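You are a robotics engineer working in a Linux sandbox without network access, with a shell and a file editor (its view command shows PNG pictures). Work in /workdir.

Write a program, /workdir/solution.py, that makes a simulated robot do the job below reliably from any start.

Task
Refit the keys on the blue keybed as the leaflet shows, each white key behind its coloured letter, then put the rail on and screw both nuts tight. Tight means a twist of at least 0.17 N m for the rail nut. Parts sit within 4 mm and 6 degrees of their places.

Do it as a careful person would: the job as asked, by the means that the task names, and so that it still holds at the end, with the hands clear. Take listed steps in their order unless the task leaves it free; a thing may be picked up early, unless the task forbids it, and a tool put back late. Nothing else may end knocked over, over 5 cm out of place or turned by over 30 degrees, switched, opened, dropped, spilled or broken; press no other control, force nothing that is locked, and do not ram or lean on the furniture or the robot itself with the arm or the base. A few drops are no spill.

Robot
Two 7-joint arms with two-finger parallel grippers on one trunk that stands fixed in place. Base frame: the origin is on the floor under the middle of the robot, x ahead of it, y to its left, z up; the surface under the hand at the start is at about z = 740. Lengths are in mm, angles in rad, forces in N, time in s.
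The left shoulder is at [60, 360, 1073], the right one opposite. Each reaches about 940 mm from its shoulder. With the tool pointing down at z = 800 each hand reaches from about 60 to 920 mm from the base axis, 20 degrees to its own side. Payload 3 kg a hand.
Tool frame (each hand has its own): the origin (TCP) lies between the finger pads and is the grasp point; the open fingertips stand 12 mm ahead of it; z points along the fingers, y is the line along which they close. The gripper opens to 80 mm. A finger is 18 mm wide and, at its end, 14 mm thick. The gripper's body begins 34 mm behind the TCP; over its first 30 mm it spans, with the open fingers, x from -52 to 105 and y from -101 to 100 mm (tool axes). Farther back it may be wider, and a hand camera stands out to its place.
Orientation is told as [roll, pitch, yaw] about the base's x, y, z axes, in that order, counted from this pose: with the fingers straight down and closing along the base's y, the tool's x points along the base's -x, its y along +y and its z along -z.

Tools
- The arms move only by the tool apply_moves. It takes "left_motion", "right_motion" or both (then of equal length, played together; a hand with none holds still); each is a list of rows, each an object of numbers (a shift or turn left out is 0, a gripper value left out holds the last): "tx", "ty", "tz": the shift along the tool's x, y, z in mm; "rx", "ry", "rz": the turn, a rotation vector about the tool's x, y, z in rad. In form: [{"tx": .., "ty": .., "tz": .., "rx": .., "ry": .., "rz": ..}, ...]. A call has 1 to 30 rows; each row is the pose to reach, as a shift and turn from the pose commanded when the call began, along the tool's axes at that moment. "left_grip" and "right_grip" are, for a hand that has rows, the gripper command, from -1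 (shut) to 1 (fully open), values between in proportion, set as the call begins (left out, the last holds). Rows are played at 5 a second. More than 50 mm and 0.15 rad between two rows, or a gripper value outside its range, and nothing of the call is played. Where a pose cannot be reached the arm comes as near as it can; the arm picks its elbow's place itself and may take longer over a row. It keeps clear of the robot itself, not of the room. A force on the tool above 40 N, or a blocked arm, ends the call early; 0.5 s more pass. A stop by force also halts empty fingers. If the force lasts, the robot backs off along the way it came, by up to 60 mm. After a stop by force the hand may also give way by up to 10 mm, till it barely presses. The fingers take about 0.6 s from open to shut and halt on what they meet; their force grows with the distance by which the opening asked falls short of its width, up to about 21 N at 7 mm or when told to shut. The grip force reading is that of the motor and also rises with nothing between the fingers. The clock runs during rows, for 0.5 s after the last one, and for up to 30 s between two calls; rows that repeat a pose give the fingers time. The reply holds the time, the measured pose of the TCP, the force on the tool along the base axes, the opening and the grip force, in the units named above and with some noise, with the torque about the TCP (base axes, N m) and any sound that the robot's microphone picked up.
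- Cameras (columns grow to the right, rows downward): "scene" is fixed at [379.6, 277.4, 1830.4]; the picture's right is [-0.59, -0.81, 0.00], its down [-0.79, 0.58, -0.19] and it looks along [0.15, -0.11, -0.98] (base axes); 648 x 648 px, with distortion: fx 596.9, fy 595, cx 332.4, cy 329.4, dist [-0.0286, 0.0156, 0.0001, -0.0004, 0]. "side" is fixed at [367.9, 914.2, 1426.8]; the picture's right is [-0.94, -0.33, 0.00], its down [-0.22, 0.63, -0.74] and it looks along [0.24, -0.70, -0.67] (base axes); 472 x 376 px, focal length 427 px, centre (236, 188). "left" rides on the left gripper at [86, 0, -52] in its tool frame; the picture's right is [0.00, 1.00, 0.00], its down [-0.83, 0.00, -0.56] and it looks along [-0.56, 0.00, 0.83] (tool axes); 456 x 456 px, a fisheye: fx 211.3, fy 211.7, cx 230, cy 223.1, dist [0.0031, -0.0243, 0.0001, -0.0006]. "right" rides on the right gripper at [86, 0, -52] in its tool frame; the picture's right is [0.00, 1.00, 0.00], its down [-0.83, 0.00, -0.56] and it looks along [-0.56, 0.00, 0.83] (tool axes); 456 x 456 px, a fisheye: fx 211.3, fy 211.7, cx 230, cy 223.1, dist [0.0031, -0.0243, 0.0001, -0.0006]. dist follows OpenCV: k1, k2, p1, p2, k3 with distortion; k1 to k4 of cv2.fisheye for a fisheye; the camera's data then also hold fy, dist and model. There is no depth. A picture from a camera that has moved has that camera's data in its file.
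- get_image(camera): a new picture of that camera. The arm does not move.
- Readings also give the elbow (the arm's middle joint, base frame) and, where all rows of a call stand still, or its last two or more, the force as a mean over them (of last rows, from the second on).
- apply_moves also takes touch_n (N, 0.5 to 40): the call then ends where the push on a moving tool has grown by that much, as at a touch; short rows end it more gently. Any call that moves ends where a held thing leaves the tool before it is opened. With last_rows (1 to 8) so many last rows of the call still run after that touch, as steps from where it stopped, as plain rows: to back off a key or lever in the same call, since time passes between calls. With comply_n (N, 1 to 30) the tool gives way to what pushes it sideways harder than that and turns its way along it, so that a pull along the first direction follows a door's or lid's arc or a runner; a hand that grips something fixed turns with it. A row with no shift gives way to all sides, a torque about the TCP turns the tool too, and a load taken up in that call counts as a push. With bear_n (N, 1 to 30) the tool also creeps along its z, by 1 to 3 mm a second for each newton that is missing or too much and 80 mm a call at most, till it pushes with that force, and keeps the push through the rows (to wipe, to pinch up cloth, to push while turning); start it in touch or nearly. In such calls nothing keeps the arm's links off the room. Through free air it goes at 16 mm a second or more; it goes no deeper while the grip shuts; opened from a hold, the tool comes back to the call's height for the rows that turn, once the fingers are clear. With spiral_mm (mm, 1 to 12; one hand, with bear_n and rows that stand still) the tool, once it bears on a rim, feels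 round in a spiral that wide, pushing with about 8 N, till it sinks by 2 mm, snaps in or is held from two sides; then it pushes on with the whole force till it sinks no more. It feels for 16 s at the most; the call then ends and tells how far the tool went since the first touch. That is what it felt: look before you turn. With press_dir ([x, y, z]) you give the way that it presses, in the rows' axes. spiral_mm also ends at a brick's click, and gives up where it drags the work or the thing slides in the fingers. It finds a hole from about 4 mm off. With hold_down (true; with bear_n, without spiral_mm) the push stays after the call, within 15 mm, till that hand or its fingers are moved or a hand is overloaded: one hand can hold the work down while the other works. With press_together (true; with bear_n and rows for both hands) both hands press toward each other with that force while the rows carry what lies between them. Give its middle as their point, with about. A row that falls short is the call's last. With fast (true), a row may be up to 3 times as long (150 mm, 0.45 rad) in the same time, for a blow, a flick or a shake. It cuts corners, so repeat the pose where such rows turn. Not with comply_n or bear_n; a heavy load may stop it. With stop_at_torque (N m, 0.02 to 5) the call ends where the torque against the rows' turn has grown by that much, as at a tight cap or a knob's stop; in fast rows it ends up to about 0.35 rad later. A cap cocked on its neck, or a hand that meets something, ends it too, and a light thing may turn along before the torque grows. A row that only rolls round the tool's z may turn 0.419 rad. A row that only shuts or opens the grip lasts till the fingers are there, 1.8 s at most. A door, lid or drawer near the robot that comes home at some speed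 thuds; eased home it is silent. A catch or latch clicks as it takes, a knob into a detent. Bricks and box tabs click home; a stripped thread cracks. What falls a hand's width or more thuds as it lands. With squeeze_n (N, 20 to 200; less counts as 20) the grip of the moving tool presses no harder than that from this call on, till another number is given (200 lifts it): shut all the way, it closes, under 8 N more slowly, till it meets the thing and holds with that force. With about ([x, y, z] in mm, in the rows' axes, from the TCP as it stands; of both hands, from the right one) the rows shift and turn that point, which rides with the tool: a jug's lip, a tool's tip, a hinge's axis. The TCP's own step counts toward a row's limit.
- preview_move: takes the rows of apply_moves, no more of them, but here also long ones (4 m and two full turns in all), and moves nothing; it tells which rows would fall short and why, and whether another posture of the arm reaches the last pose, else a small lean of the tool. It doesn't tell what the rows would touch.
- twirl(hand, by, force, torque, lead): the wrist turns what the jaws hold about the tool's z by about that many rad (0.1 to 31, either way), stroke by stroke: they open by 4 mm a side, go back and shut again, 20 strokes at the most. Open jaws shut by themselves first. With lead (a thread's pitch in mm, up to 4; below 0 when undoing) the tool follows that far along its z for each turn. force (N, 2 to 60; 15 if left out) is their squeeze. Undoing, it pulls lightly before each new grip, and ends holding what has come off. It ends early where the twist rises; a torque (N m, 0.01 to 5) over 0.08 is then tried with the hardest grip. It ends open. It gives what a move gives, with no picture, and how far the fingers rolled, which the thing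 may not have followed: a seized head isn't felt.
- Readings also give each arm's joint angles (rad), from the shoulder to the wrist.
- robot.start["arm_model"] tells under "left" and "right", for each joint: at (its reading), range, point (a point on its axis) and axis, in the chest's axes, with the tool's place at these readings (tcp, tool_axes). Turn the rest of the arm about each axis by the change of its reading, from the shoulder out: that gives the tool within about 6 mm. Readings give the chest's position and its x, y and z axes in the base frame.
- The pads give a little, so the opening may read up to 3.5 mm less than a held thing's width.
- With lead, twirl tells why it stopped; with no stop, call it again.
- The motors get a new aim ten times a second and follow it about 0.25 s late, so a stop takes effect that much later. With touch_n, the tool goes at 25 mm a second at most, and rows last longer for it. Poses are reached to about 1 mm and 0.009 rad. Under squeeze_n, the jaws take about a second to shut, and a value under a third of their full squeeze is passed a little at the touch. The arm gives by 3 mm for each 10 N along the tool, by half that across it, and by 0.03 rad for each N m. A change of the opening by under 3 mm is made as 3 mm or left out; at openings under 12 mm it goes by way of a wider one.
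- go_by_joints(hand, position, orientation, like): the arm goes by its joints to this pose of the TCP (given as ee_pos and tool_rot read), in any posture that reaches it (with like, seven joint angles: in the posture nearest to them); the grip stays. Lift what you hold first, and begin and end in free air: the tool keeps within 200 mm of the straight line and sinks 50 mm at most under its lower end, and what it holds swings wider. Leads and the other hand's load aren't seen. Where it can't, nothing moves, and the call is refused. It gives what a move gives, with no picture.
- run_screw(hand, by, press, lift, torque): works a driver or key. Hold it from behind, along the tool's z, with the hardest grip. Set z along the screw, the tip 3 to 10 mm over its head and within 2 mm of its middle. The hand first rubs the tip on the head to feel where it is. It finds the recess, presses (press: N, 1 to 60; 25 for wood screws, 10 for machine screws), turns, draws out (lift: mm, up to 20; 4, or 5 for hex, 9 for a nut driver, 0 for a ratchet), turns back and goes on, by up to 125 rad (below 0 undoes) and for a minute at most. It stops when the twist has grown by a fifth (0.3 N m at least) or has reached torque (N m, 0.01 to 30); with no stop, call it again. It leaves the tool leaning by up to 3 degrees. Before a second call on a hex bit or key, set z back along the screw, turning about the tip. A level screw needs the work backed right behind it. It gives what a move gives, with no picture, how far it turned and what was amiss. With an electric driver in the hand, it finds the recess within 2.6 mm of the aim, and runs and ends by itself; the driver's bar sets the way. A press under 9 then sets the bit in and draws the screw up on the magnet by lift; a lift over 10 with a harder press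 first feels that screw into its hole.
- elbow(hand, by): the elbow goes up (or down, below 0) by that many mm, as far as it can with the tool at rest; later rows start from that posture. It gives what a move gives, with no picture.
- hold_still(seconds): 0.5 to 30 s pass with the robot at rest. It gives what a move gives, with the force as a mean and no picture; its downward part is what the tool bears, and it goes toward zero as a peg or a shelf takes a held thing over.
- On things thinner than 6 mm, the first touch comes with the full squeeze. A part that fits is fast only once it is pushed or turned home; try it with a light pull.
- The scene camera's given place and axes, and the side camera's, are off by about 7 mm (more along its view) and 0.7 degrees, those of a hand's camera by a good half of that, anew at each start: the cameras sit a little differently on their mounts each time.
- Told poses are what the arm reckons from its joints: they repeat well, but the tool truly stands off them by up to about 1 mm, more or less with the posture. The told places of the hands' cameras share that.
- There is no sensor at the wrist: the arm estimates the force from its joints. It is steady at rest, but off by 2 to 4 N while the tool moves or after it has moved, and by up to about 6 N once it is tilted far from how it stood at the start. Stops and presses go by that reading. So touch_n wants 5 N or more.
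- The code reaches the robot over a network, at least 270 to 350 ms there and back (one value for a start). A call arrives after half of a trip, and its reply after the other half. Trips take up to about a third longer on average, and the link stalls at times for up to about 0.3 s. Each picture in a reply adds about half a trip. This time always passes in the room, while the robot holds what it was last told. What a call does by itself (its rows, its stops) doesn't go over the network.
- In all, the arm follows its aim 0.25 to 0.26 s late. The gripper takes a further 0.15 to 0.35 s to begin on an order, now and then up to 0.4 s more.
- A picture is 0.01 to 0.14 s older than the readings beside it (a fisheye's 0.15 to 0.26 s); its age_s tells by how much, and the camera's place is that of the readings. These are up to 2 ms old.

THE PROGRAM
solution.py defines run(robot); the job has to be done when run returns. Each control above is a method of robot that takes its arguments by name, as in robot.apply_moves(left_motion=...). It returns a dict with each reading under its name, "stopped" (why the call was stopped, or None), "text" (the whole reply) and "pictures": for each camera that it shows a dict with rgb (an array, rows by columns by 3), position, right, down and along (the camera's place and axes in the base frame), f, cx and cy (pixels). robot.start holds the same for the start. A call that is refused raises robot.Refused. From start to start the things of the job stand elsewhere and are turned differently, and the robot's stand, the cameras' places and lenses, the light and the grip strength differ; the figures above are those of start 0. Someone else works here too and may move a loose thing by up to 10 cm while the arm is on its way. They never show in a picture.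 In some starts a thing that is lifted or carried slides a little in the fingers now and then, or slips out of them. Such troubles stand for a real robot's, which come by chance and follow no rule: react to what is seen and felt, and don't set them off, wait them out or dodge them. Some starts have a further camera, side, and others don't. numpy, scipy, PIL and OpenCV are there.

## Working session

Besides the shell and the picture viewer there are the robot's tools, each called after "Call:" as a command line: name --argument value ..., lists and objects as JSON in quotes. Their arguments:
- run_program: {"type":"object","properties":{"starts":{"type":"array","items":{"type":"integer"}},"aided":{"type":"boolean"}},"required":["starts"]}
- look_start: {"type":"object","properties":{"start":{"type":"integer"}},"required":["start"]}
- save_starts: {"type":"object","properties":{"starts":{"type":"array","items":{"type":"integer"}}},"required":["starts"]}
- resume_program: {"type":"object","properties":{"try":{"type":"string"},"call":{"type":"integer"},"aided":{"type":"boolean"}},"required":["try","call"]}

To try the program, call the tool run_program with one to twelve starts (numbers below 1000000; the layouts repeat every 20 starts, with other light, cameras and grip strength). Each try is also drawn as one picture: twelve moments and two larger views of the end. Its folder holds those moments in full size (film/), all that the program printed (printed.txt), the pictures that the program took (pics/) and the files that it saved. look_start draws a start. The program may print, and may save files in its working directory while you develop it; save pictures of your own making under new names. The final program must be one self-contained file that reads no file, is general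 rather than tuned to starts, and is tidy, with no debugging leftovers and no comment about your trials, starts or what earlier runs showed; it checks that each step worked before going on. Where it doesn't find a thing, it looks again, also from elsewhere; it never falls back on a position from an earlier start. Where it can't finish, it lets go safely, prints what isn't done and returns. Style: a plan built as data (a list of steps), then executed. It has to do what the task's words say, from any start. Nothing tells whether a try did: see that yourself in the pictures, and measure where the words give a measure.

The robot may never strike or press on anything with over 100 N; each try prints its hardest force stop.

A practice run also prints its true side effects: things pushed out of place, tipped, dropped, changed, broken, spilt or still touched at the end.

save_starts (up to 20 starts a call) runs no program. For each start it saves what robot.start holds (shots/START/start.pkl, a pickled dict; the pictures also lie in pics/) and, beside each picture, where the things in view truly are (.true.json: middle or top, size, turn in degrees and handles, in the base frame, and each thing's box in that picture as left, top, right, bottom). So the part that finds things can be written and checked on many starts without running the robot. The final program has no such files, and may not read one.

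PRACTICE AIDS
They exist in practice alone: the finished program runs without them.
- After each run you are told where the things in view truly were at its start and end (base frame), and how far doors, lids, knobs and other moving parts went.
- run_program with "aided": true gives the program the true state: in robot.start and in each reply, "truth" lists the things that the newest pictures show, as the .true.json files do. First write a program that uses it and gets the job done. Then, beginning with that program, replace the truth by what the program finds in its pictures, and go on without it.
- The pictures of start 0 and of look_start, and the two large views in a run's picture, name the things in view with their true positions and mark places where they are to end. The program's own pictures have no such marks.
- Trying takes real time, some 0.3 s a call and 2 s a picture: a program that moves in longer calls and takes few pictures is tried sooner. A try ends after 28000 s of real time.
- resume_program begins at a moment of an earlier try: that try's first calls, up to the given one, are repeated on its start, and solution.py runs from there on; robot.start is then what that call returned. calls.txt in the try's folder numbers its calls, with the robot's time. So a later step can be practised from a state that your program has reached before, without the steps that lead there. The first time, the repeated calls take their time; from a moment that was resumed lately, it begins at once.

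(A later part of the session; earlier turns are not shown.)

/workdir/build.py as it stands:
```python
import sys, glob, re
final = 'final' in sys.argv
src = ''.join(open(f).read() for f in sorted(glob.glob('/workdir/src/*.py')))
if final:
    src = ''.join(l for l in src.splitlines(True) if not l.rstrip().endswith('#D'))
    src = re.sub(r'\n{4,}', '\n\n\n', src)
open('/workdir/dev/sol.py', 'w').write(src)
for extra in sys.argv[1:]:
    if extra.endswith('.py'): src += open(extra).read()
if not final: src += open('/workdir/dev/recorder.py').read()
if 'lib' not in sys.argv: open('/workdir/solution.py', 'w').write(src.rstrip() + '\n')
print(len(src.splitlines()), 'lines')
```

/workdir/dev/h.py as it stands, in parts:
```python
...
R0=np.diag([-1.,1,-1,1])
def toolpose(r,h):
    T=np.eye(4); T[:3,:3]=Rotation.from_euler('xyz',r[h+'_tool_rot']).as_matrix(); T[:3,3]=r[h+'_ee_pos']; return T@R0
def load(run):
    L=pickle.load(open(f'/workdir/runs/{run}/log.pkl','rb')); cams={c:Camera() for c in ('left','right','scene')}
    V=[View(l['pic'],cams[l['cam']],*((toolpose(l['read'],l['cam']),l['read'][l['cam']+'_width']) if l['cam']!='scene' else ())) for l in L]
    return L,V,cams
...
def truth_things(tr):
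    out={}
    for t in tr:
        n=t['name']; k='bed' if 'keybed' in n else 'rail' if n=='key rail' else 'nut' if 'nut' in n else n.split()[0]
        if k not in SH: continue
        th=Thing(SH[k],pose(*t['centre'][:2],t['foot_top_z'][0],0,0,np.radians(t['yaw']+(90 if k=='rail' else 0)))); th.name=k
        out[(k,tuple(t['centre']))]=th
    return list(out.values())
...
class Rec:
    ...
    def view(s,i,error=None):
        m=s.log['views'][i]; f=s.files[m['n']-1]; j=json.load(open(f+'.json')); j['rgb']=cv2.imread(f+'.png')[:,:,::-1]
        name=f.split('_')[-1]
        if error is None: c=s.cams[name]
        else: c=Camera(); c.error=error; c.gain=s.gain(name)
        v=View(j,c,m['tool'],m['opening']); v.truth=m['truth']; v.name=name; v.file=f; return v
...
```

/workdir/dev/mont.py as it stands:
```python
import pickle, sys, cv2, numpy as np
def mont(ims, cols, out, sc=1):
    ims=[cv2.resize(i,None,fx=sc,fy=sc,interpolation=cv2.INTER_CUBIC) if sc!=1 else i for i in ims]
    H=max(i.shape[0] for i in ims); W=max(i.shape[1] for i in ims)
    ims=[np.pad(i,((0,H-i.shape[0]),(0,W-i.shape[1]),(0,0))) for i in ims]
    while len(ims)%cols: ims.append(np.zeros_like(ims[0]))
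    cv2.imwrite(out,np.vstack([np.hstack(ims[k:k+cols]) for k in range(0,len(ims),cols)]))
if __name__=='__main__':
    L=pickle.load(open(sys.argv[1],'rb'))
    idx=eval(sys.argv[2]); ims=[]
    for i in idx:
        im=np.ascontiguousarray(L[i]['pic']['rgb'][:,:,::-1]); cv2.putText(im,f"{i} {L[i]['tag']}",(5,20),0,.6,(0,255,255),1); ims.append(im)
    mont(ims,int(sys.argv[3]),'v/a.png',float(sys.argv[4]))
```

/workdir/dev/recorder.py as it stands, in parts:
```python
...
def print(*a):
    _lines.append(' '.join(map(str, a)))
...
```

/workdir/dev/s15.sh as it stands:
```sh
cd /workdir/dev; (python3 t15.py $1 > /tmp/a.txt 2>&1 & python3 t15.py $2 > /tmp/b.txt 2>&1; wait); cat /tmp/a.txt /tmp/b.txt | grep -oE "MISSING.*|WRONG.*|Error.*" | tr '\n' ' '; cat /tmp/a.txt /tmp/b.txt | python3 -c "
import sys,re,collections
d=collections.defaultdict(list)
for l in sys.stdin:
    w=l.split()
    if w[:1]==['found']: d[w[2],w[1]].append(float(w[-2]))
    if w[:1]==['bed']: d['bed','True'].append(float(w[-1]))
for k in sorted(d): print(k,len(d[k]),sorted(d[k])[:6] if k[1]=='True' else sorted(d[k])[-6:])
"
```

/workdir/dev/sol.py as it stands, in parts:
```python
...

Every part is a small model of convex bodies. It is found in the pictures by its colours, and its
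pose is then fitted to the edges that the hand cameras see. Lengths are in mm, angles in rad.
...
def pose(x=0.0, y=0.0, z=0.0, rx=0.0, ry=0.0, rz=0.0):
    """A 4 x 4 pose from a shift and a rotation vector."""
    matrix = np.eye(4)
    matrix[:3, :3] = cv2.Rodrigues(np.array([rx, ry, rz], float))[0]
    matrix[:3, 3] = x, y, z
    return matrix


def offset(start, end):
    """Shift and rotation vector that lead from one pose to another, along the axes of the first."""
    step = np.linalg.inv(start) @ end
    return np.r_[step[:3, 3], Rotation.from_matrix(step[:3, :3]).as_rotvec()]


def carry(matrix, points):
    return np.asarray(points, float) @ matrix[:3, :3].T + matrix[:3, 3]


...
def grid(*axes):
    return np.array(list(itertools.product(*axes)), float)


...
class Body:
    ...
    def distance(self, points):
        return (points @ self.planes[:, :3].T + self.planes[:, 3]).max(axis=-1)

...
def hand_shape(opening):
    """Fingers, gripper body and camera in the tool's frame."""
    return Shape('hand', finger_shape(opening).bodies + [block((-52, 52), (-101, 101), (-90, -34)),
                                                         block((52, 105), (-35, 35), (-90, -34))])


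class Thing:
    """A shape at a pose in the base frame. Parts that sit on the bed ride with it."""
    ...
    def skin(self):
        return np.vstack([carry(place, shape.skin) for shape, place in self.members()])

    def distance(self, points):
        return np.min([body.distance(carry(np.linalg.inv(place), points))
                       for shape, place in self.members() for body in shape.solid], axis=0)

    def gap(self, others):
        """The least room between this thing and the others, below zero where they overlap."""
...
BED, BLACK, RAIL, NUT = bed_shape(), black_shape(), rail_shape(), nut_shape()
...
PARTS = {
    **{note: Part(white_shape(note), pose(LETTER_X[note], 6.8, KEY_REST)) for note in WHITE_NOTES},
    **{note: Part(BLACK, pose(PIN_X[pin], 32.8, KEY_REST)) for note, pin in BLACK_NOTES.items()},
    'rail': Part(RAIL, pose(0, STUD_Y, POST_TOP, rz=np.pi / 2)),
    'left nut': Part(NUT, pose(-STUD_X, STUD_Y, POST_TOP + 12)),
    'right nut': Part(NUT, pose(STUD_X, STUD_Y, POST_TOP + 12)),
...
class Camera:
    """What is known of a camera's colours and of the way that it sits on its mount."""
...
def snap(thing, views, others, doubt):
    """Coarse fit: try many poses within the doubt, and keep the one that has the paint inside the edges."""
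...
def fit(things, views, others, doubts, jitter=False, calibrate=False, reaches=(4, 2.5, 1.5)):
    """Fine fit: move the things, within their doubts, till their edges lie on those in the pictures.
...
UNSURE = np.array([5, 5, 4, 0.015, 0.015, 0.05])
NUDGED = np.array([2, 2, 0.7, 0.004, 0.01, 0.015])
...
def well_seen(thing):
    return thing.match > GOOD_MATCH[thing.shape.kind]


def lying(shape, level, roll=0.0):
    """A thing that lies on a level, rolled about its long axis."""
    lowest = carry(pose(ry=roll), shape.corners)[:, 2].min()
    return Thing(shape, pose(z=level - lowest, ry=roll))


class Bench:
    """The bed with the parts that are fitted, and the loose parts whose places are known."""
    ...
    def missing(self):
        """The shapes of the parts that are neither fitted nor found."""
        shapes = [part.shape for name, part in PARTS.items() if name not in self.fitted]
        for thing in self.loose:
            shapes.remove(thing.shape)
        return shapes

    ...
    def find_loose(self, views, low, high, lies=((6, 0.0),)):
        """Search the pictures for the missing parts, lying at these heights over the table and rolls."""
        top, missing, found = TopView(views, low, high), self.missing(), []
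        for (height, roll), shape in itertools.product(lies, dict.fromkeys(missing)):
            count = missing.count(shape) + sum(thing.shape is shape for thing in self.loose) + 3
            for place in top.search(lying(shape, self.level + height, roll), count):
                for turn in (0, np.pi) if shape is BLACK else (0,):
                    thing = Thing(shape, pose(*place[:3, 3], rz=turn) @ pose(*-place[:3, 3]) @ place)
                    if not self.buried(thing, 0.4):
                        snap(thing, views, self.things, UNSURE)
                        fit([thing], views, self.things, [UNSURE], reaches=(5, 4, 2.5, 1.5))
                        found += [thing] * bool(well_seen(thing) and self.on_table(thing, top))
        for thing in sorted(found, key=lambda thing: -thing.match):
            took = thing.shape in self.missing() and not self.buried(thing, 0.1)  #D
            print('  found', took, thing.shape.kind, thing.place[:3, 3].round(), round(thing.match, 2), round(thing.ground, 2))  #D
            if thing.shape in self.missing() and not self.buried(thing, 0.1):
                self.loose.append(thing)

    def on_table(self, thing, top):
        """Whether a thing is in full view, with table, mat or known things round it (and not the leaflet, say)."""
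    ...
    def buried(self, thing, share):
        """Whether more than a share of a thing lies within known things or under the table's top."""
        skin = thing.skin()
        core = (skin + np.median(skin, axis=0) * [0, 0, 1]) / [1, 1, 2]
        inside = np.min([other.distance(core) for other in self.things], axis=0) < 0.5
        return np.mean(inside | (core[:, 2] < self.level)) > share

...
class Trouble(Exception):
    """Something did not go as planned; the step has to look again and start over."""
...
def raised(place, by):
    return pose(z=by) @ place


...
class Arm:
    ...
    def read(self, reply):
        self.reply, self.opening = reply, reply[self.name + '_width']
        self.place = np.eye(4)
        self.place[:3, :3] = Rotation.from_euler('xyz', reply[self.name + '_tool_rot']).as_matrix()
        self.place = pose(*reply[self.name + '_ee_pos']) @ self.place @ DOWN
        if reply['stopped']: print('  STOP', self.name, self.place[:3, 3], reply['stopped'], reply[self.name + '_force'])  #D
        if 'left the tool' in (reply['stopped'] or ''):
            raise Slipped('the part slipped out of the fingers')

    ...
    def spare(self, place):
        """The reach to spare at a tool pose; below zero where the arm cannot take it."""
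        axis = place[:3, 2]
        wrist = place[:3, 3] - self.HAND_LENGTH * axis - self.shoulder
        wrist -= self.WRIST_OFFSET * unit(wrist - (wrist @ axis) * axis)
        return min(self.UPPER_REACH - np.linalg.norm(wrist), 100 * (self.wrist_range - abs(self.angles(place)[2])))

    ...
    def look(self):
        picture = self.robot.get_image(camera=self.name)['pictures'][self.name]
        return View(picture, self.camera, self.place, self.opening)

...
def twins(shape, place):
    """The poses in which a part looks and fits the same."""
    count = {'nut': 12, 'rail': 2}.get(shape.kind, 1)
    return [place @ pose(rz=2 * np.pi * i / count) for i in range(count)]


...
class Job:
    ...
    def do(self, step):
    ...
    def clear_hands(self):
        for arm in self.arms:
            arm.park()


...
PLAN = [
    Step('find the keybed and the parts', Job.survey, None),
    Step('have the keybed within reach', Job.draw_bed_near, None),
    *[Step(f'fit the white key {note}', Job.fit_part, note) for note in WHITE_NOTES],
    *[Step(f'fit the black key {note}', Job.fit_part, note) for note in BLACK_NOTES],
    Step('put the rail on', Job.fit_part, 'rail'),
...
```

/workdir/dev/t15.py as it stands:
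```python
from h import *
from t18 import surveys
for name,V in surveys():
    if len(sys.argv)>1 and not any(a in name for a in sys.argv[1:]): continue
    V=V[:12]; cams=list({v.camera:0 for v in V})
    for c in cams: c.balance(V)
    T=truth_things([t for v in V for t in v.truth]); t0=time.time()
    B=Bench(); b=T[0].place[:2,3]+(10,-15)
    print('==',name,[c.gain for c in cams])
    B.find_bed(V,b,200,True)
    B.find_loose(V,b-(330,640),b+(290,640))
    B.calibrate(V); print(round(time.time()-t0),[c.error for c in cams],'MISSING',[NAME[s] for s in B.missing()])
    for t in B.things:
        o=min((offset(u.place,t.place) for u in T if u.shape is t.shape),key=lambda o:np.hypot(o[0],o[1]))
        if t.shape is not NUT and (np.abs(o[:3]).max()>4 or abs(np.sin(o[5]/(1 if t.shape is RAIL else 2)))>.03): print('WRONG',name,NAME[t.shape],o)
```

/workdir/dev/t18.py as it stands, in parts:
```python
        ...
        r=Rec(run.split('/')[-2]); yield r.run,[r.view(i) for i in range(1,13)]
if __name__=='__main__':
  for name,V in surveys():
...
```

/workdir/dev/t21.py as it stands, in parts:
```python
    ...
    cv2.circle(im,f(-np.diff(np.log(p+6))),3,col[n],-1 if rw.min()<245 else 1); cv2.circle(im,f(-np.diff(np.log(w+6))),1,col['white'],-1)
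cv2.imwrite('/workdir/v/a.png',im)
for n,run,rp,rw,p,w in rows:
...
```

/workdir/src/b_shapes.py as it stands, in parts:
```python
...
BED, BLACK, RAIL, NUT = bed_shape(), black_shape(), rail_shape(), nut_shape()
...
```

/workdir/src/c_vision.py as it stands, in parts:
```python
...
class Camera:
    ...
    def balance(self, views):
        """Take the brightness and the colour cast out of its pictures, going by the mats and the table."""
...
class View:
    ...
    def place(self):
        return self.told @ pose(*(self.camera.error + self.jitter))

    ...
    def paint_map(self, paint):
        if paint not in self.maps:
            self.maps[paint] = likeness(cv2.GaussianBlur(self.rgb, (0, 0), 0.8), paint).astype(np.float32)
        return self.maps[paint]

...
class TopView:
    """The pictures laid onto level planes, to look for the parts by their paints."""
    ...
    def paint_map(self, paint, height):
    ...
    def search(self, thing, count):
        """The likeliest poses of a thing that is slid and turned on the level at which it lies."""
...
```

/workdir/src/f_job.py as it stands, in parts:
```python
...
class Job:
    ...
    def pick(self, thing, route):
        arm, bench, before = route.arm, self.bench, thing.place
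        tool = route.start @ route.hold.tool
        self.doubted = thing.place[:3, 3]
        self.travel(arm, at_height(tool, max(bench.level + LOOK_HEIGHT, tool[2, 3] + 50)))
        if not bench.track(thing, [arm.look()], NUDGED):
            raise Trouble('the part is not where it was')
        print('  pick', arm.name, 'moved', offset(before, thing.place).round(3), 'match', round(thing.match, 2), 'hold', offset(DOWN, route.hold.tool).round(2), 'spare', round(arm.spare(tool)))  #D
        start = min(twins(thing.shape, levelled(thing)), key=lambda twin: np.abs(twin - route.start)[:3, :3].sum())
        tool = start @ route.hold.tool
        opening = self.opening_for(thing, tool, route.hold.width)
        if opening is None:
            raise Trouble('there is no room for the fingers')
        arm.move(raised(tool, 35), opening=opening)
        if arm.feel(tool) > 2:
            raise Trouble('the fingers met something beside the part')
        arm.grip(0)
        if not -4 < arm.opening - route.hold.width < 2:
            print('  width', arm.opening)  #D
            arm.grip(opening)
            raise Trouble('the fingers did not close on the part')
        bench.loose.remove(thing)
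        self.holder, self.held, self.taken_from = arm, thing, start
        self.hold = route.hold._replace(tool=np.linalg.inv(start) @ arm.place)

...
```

```bash
cd /workdir/dev && grep -h -E "==|MISSING" /tmp/a.txt | cut -c1-100 | grep -B1 "" | tail -12 | grep ==; cat > t22.py <<'E'
from h import *
r=Rec(sys.argv[1]); V=[r.view(i) for i in range(1,13)]
for n in ('left','right'): r.cams[n].balance(V)
T=truth_things([t for v in V for t in v.truth]); b=T[0].place[:2,3]
top=TopView(V,b-(330,640),b+(290,640))
c=top.search(lying(BLACK,746),12); print([(p[:2,3].round().tolist(),round(float(s),2)) for p,s in zip(c,top.last)])
print([t.place[:2,3].tolist() for t in T if t.name=='black'])
mont([np.uint8(255*np.repeat(top.paint_map(p,h).T[::-1,::-1,None],3,2)) for p,h in (('black',770),('white',765))],1,'/workdir/v/a.png',2)
E
grep -B30 "'black', 'black'" /tmp/a.txt | grep == | tail -1
```

```text
== 009_start19 [array([1.412, 1.505, 1.567], dtype=float32), array([1.059, 1.069, 1.023], dtype=floa
== 009_start6 [array([1.134, 1.187, 1.174], dtype=float32), array([0.978, 0.992, 1.005], dtype=float
== 010_start0 [array([0.975, 1.03 , 1.143], dtype=float32), array([0.793, 0.792, 0.767], dtype=float
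== 010_start1 [array([1.038, 1.035, 1.029], dtype=float32), array([0.971, 0.979, 1.003], dtype=float
== 010_start19 [array([1.412, 1.505, 1.567], dtype=float32), array([1.059, 1.069, 1.023], dtype=floa
== 010_start7 [array([1.362, 1.409, 1.409], dtype=float32), array([1.088, 1.094, 1.071], dtype=float
== 010_start7 [array([1.362, 1.409, 1.409], dtype=float32), array([1.088, 1.094, 1.071], dtype=float32)]
```

```bash
cd /workdir/dev && sed -n '/010_start7/,$p' /tmp/a.txt | grep -E "black|bed"; python3 t22.py 010_start7
```

```text
bed [586.1 198.  737.9] 0.8
  found True black [528. 568. 748.] 0.97 1.0
  found True black [529. 427. 748.] 0.87 1.0
  found True black [535. -31. 747.] 0.87 1.0
  found False black [529. 427. 748.] 0.64 1.0
  found False black [535. -31. 747.] 0.64 1.0
  found False black [528. 569. 748.] 0.62 1.0
25 [array([ 1.459, -3.845, -5.622,  0.001, -0.001, -0.004]), array([ 3.177, -2.305, -2.752,  0.002,  0.002,  0.001])] MISSING ['black', 'black']
[([532.0, 566.0], 0.66), ([532.0, 426.0], 0.57), ([540.0, -172.0], 0.56), ([664.0, -47.0], 0.51), ([274.0, -202.0], 0.45), ([267.0, 366.0], 0.44), ([644.0, 443.0], 0.43), ([644.0, 488.0], 0.42), ([270.0, 413.0], 0.42), ([274.0, -124.0], 0.42), ([540.0, -32.0], 0.39), ([274.0, 136.0], 0.35)]
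[[529.0, 568.0], [536.0, -31.0], [530.0, 427.0], [536.0, -172.0], [670.0, -46.0]]
```

View /workdir/v/a.png

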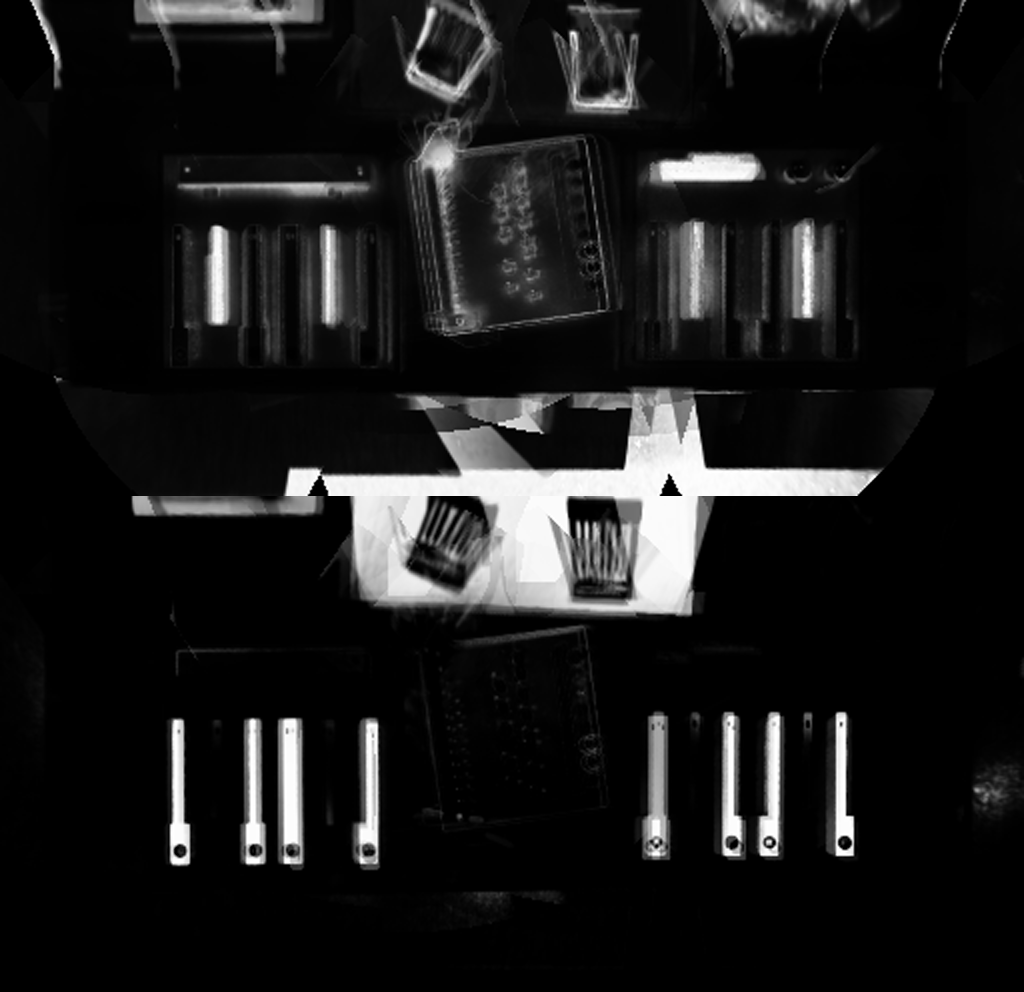

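```bash
cd /workdir && python3 - <<'E'
p='/workdir/src/d_bench.py'; s=open(p).read()
a=s.index("            count = missing.count(shape) + sum("); b=s.index("        for thing in sorted(found")
s=s[:a]+'''            things = (Thing(shape, place) for place in top.search(lying(shape, self.level + height, roll), 40))
            things = (thing for thing in things if self.on_table(thing, top) and not self.buried(thing, 0.4))
            for place in [thing.place for thing in itertools.islice(things, missing.count(shape) + 3)]:
                for turn in (0, np.pi) if shape is BLACK else (0,):
                    thing = Thing(shape, pose(*place[:3, 3], rz=turn) @ pose(*-place[:3, 3]) @ place)
                    snap(thing, views, self.things, UNSURE)
                    fit([thing], views, self.things, [UNSURE], reaches=(5, 4, 2.5, 1.5))
                    found += [thing] * bool(well_seen(thing) and self.on_table(thing, top))
'''+s[b:]
open(p,'w').write(s)
E
python3 build.py; bash dev/s15.sh "009 010" "006"; grep -h MISSING /tmp/a.txt | cut -c1-3 | tr '\n' ' '
cat > dev/mock.py <<'E'
"""Kinematic stand-in for the robot: perfect moves, truth instead of vision. Catches logic errors and collisions."""
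import sys, pickle, json, builtins, traceback
sys.path.insert(0,'/workdir/dev')
import sol
from h import *
class Refused(Exception): pass
class Mock:
    Refused=Refused
    def __init__(s,layout,events=()):
        s.start=pickle.load(open(f'/workdir/shots/{layout}/start.pkl','rb')); s.start.setdefault('stopped',None)
        tr={}
        for f in glob.glob(f'/workdir/shots/{layout}/pics/*.true.json'):
            j=json.load(open(f))
            for t in (j['things'] if isinstance(j,dict) else j): tr[t['name'],tuple(t['centre'])]=t
        s.things=truth_things(tr.values()); s.bed=[t for t in s.things if t.shape is BED][0]
        nut=[t for t in s.things if t.shape is NUT][0]; s.things.append(Thing(NUT,nut.place@pose(55))); s.things[-1].name='nut'
        s.tool={h:toolpose(s.start,h) for h in ('left','right')}; s.open={h:80. for h in s.tool}; s.held={h:None for h in s.tool}
        s.clock=0; s.calls=0; s.pics=0; s.warn=[]; s.events=list(events); s.carries=0; s.turned={}; s.worst=99
        s.pic=dict(s.start['pictures']['left']); s.pic['rgb']=np.zeros((8,8,3),np.uint8)
    def reply(s,stopped=None,text=''):
        r=dict(clock=s.clock,stopped=stopped,text=text or stopped or '',pictures={c:s.pic for c in('left','right','scene')}); s.calls+=1
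        for h,T in s.tool.items():
            r[h+'_ee_pos']=T[:3,3].tolist(); r[h+'_tool_rot']=Rotation.from_matrix((T@R0)[:3,:3]).as_euler('xyz').tolist(); r[h+'_width']=s.open[h]; r[h+'_force']=[0,0,0]
        return r
    def get_image(s,camera): s.clock+=.5; s.pics+=1; return s.reply()
    def hold_still(s,seconds): s.clock+=seconds; return s.reply()
    def say(s,m):
        m=f'{s.step}: {m}'
        if m not in s.warn: s.warn.append(m)
    def grip(s,h,w):
        T=s.tool[h]
        if s.held[h] and w>s.open[h]+1:
            t=s.held[h][0]; s.held[h]=None
            if not any(v and v[0] is t for v in s.held.values()): s.drop(t)
        if w<s.open[h] and not s.held[h]:
            for t in s.things:
                p=grid(np.linspace(-9,9,7),np.arange(-s.open[h]/2,s.open[h]/2,.5),np.linspace(-8,12,11)); p=p[t.distance(carry(T,p))<0]
                if len(p) and np.ptp(p[:,1])>w:
                    s.held[h]=(t,np.linalg.inv(T)@t.place); s.open[h]=np.ptp(p[:,1])+.2; s.carries+=1; s.way=0; return
        if not s.held[h]: s.open[h]=w
    def drop(s,t):
        if t is s.bed: return
        for n,(sh,seat) in PARTS.items():
            for tw in twins(sh,s.bed.place@seat):
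                o=offset(tw,t.place)
                if sh is t.shape and np.abs(o[:2]).max()<2 and -2<o[2]<16 and np.abs(o[3:5 if sh is NUT else 6]).max()<.05:
                    t.place=raised(tw,6*(sh is NUT)); t.seat=n; return
        low=t.skin()[:,2].min()
        if low>756: s.say(f'released in the air at {low:.0f}')
        t.place=raised(t.place,s.floor(t)-low)
    def floor(s,t): return 749 if abs(t.place[1,3]-s.bed.place[1,3])>150 else 740
    def hits(s,h):
        t=s.held[h] and s.held[h][0]
        others=[o for o in s.things if o is not t and np.linalg.norm(o.place[:3,3]-s.tool[h][:3,3])<330]
        hand=Thing(hand_shape(round(s.open[h])),s.tool[h]); out=[]
        if hand.skin()[:,2].min()<740: out.append('hand-table')
        out+=[f'hand-{o.name}' for o in others if hand.gap([o])<-.3]
        g='left' if h=='right' else 'right'
        if hand.gap([Thing(hand_shape(round(s.open[g])),s.tool[g])])<3: out.append('hand-hand')
        if t and t is not s.bed:
            if t.skin()[:,2].min()<s.floor(t)-1: out.append('held-floor')
            out+=[f'held-{o.name}' for o in others if t.gap([o])<-2.1 and not (t.shape in (RAIL,NUT) and o is s.bed and abs(offset(s.bed.place,t.place)[1]-82)<3)]
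        return out
    def apply_moves(s,left_motion=None,right_motion=None,left_grip=None,right_grip=None,touch_n=None,**kw):
        stop=None
        for h,rows,g in (('left',left_motion,left_grip),('right',right_motion,right_grip)):
            if not rows: continue
            if not 1<=len(rows)<=30: raise Refused('rows')
            P=[s.tool[h]]+[s.tool[h]@pose(*[r.get(k,0) for k in('tx','ty','tz','rx','ry','rz')]) for r in rows]
            for a,b in zip(P,P[1:]):
                o=offset(a,b)
                if np.linalg.norm(o[:3])>50 or np.linalg.norm(o[3:])>.15: s.say('row too long'); raise Refused('long')
            if g is not None: s.grip(h,40*(g+1))
            s.clock+=1
            for a,b in zip(P,P[1:]):
                o=offset(a,b); d=np.linalg.norm(o[:3]); n=int(d/(2 if touch_n else 15))+1; s.clock+=max(.2,d/25 if touch_n else 0)
                sp=s.arms[h].spare(b); s.worst=min(s.worst,sp)
                if sp<0: s.say(f'{h} out of reach')
                for i in range(1,n+1):
                    s.tool[h]=a@pose(*o*i/n)
                    if s.held[h]:
                        t,rel=s.held[h]; t.place=s.tool[h]@rel; s.way+=d/n
                        for e in s.events:
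                            if e[0]==s.carries and s.way>e[1] and t is not s.bed:
                                s.events.remove(e); s.held[h]=None; s.open[h]=0; e[2](s,t); return s.reply('the held thing left the tool')
                    hit=s.hits(h) if s.tool[h][2,3]<960 or s.held['left'] or s.held['right'] else []
                    if hit:
                        if hit!=['held-floor'] or not touch_n: s.say(f'{h} {hit} touch={touch_n}')
                        if touch_n: return s.reply('the force on the tool changed')
        return s.reply()
    def twirl(s,hand,by,lead,**kw):
        t=min((t for t in s.things if t.shape is NUT),key=lambda t:np.linalg.norm(t.place[:3,3]-s.tool[hand][:3,3]))
        left=37.5-s.turned.get(t,0); d=min(by,left); s.turned[t]=s.turned.get(t,0)+d; t.place=raised(t.place,-d/6.25); s.tool[hand]=raised(s.tool[hand],-d/10); s.clock+=4*d+3; s.open[hand]=32
        return s.reply(None,'stopped: the twist at the wrist rose to the torque asked for' if left<by else 'twirled')
def install(m):
    def track(self,thing,views,doubt,*a,**k):
        c=[(np.abs(offset(thing.place,tw)*[1,1,1,60,30,60]).max(),tw) for t in m.things if t.shape is thing.shape for tw in twins(t.shape,t.place)]
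        if thing.shape is NUT: c=[(np.abs(thing.place[:3,3]-tw[:3,3]).max()+30*np.abs(thing.place[:3,2]-tw[:3,2]).max()+.01*d,tw) for d,tw in c]
        d,tw=min(c,key=lambda c:c[0]); ok=d<max(8,3*max(doubt[:3])); thing.match=.9*ok
        if ok: thing.place=tw.copy()
        return ok
    def find_bed(self,*a,**k): self.bed.place=m.bed.place.copy(); self.bed.match=.9; return True
    def find_loose(self,views,low,high,*a,**k):
        for t in m.things:
            if t.shape in self.missing() and (t.place[:2,3]>low).all() and (t.place[:2,3]<high).all() and not self.buried(t,.3) and not any(np.abs(u.place-t.place).max()<5 for u in self.loose):
                self.loose.append(Thing(t.shape,t.place.copy()))
    Bench.track=track; Bench.find_bed=find_bed; Bench.find_loose=find_loose; Bench.calibrate=lambda *a:None; Camera.balance=lambda *a:None
    TopView.search=lambda self,thing,count:[m.bed.place.copy()]
    trays=[pose(*np.median([t.place[:3,3] for t in m.things if t.shape is not BED and sg*(t.place[1,3]-m.bed.place[1,3])>0 and t.shape.kind=='white'],axis=0)) for sg in(1,-1)]
    def paint_at(self,paint,p):
        d=np.min([np.max(np.abs(p[:,:2]-T[:2,3]-(48,0))-(142,135),axis=1) for T in trays],axis=0)
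        return 1.*(d<-3) if paint=='mat' else 1.*((d>8)&(p[:,0]>trays[0][0,3]-130)&(p[:,0]<trays[0][0,3]+220))
    TopView.paint_at=paint_at
def trial(layout,events=(),verbose=False,steps=None):
    m=Mock(layout,events); install(m); lines=[]
    sol.print=lambda *a:lines.append(' '.join(map(str,a)))
    job=Job(m); m.arms={a.name:a for a in job.arms}; m.job=job; ok=True
    try:
        for st in (PLAN if steps is None else [PLAN[i] for i in steps]):
            m.step=st.title
            if not job.do(st): ok=False; break
        job.clear_hands()
    except Exception: lines.append('CRASH: '+traceback.format_exc()[-600:]); ok=False
    print(layout,'OK' if ok else 'FAILED',len(m.things),'things, seated',len({getattr(t,'seat',0) for t in m.things}-{0}),'clock',round(m.clock),'calls',m.calls,'pics',m.pics,'carries',m.carries,'spare',round(m.worst),m.warn,[l[:700] for l in lines if l[0]!=' ' and ': ' in l][:8],flush=True)
    if verbose: print('\n'.join(l[:170] for l in lines))
    return m
if __name__=='__main__':
    for l in eval(sys.argv[1]): trial(l,verbose=len(sys.argv)>2)
E
cd dev; head -c 300 ../shots/0/pics/000_scene.true.json; echo; time python3 mock.py "[6,0]"
```

```text
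1312 lines
MISSING [] MISSING [] MISSING [] MISSING [] MISSING [] MISSING [] MISSING [] MISSING [] MISSING [] MISSING [] MISSING [] MISSING [] ('bed', 'True') 12 [0.75, 0.79, 0.79, 0.79, 0.8, 0.81]
('black', 'False') 54 [0.66, 0.66, 0.66, 0.66, 0.66, 0.67]
('black', 'True') 60 [0.73, 0.74, 0.76, 0.76, 0.77, 0.77]
('nut', 'True') 24 [0.8, 0.84, 0.85, 0.86, 0.86, 0.87]
('rail', 'True') 12 [0.69, 0.73, 0.73, 0.75, 0.76, 0.77]
('white', 'False') 3 [0.62, 0.64, 0.74]
('white', 'True') 96 [0.8, 0.84, 0.85, 0.88, 0.88, 0.88]
27  28  29  28  30  29  {"time_s": 0.0, "things": [{"name": "blue keybed", "centre": [689.0, 141.0, 781.0], "size": [240.0, 215.0, 83.0], "yaw": -94.0, "tilt": 0, "foot_top_z": [740.0, 823.0], "box": [274, 187, 358, 312]}, {"name": "red dot key", "centre": [620.0, -127.0, 759.0], "size": [22.0, 180.0, 20.0], "yaw": -90.0, 
6 OK 17 things, seated 16 clock 799 calls 281 pics 67 carries 16 spare 15 [] []
0 OK 17 things, seated 16 clock 832 calls 294 pics 69 carries 17 spare 26 [] []
real	0m22.877s
user	0m33.543s
sys	0m0.104s
```

```bash
cd /workdir/dev; export OMP_NUM_THREADS=1 OPENBLAS_NUM_THREADS=1; (python3 mock.py "[1,2,3,4,5,7,8,9,10]" > /tmp/a.txt 2>&1 & python3 mock.py "range(11,20)" > /tmp/b.txt 2>&1; wait); cat /tmp/a.txt /tmp/b.txt | cut -c1-600
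```

```text
1 OK 17 things, seated 16 clock 851 calls 310 pics 73 carries 19 spare 13 [] []
2 OK 17 things, seated 16 clock 819 calls 285 pics 67 carries 16 spare 27 [] []
3 OK 17 things, seated 16 clock 873 calls 315 pics 73 carries 19 spare 16 [] []
4 OK 17 things, seated 16 clock 833 calls 294 pics 69 carries 17 spare 13 [] []
5 OK 17 things, seated 16 clock 823 calls 292 pics 69 carries 17 spare 27 [] []
7 OK 17 things, seated 16 clock 834 calls 284 pics 67 carries 16 spare 5 [] []
8 OK 17 things, seated 16 clock 818 calls 284 pics 67 carries 16 spare 14 [] []
9 OK 17 things, seated 16 clock 782 calls 278 pics 67 carries 16 spare 26 [] []
10 OK 17 things, seated 16 clock 802 calls 282 pics 67 carries 16 spare 21 [] []
11 OK 17 things, seated 16 clock 778 calls 277 pics 67 carries 16 spare 31 [] []
12 OK 17 things, seated 16 clock 800 calls 283 pics 67 carries 16 spare 42 [] []
13 OK 17 things, seated 16 clock 854 calls 304 pics 71 carries 18 spare 13 [] []
14 OK 17 things, seated 16 clock 832 calls 294 pics 69 carries 17 spare 15 [] []
15 OK 17 things, seated 16 clock 833 calls 301 pics 71 carries 18 spare 19 [] []
16 OK 17 things, seated 16 clock 787 calls 279 pics 67 carries 16 spare 40 [] []
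17 OK 17 things, seated 16 clock 845 calls 304 pics 71 carries 18 spare 25 [] []
18 OK 17 things, seated 16 clock 785 calls 278 pics 67 carries 16 spare 14 [] []
19 OK 17 things, seated 16 clock 792 calls 281 pics 67 carries 16 spare 22 [] []
```

```bash
cd /workdir
python3 - <<'E'
p='/workdir/src/f_job.py'; s=open(p).read()
s=s.replace("""        arm.grip(0)
        if not -4 < arm.opening""","""        if not bench.track(thing, [arm.look()], NUDGED) or np.abs(offset(start, thing.place)[:3]).max() > 4:
            raise Trouble('the part is not between the fingers')
        print('  between', offset(start, thing.place).round(3), round(thing.match, 2))  #D
        start = start @ pose(y=offset(start, thing.place)[1])
        arm.grip(0)
        if not -4 < arm.opening""")
open(p,'w').write(s)
E
python3 build.py; cd dev; python3 mock.py "[1]"
```

```text
1316 lines
1 OK 17 things, seated 16 clock 860 calls 328 pics 91 carries 19 spare 13 [] []
```

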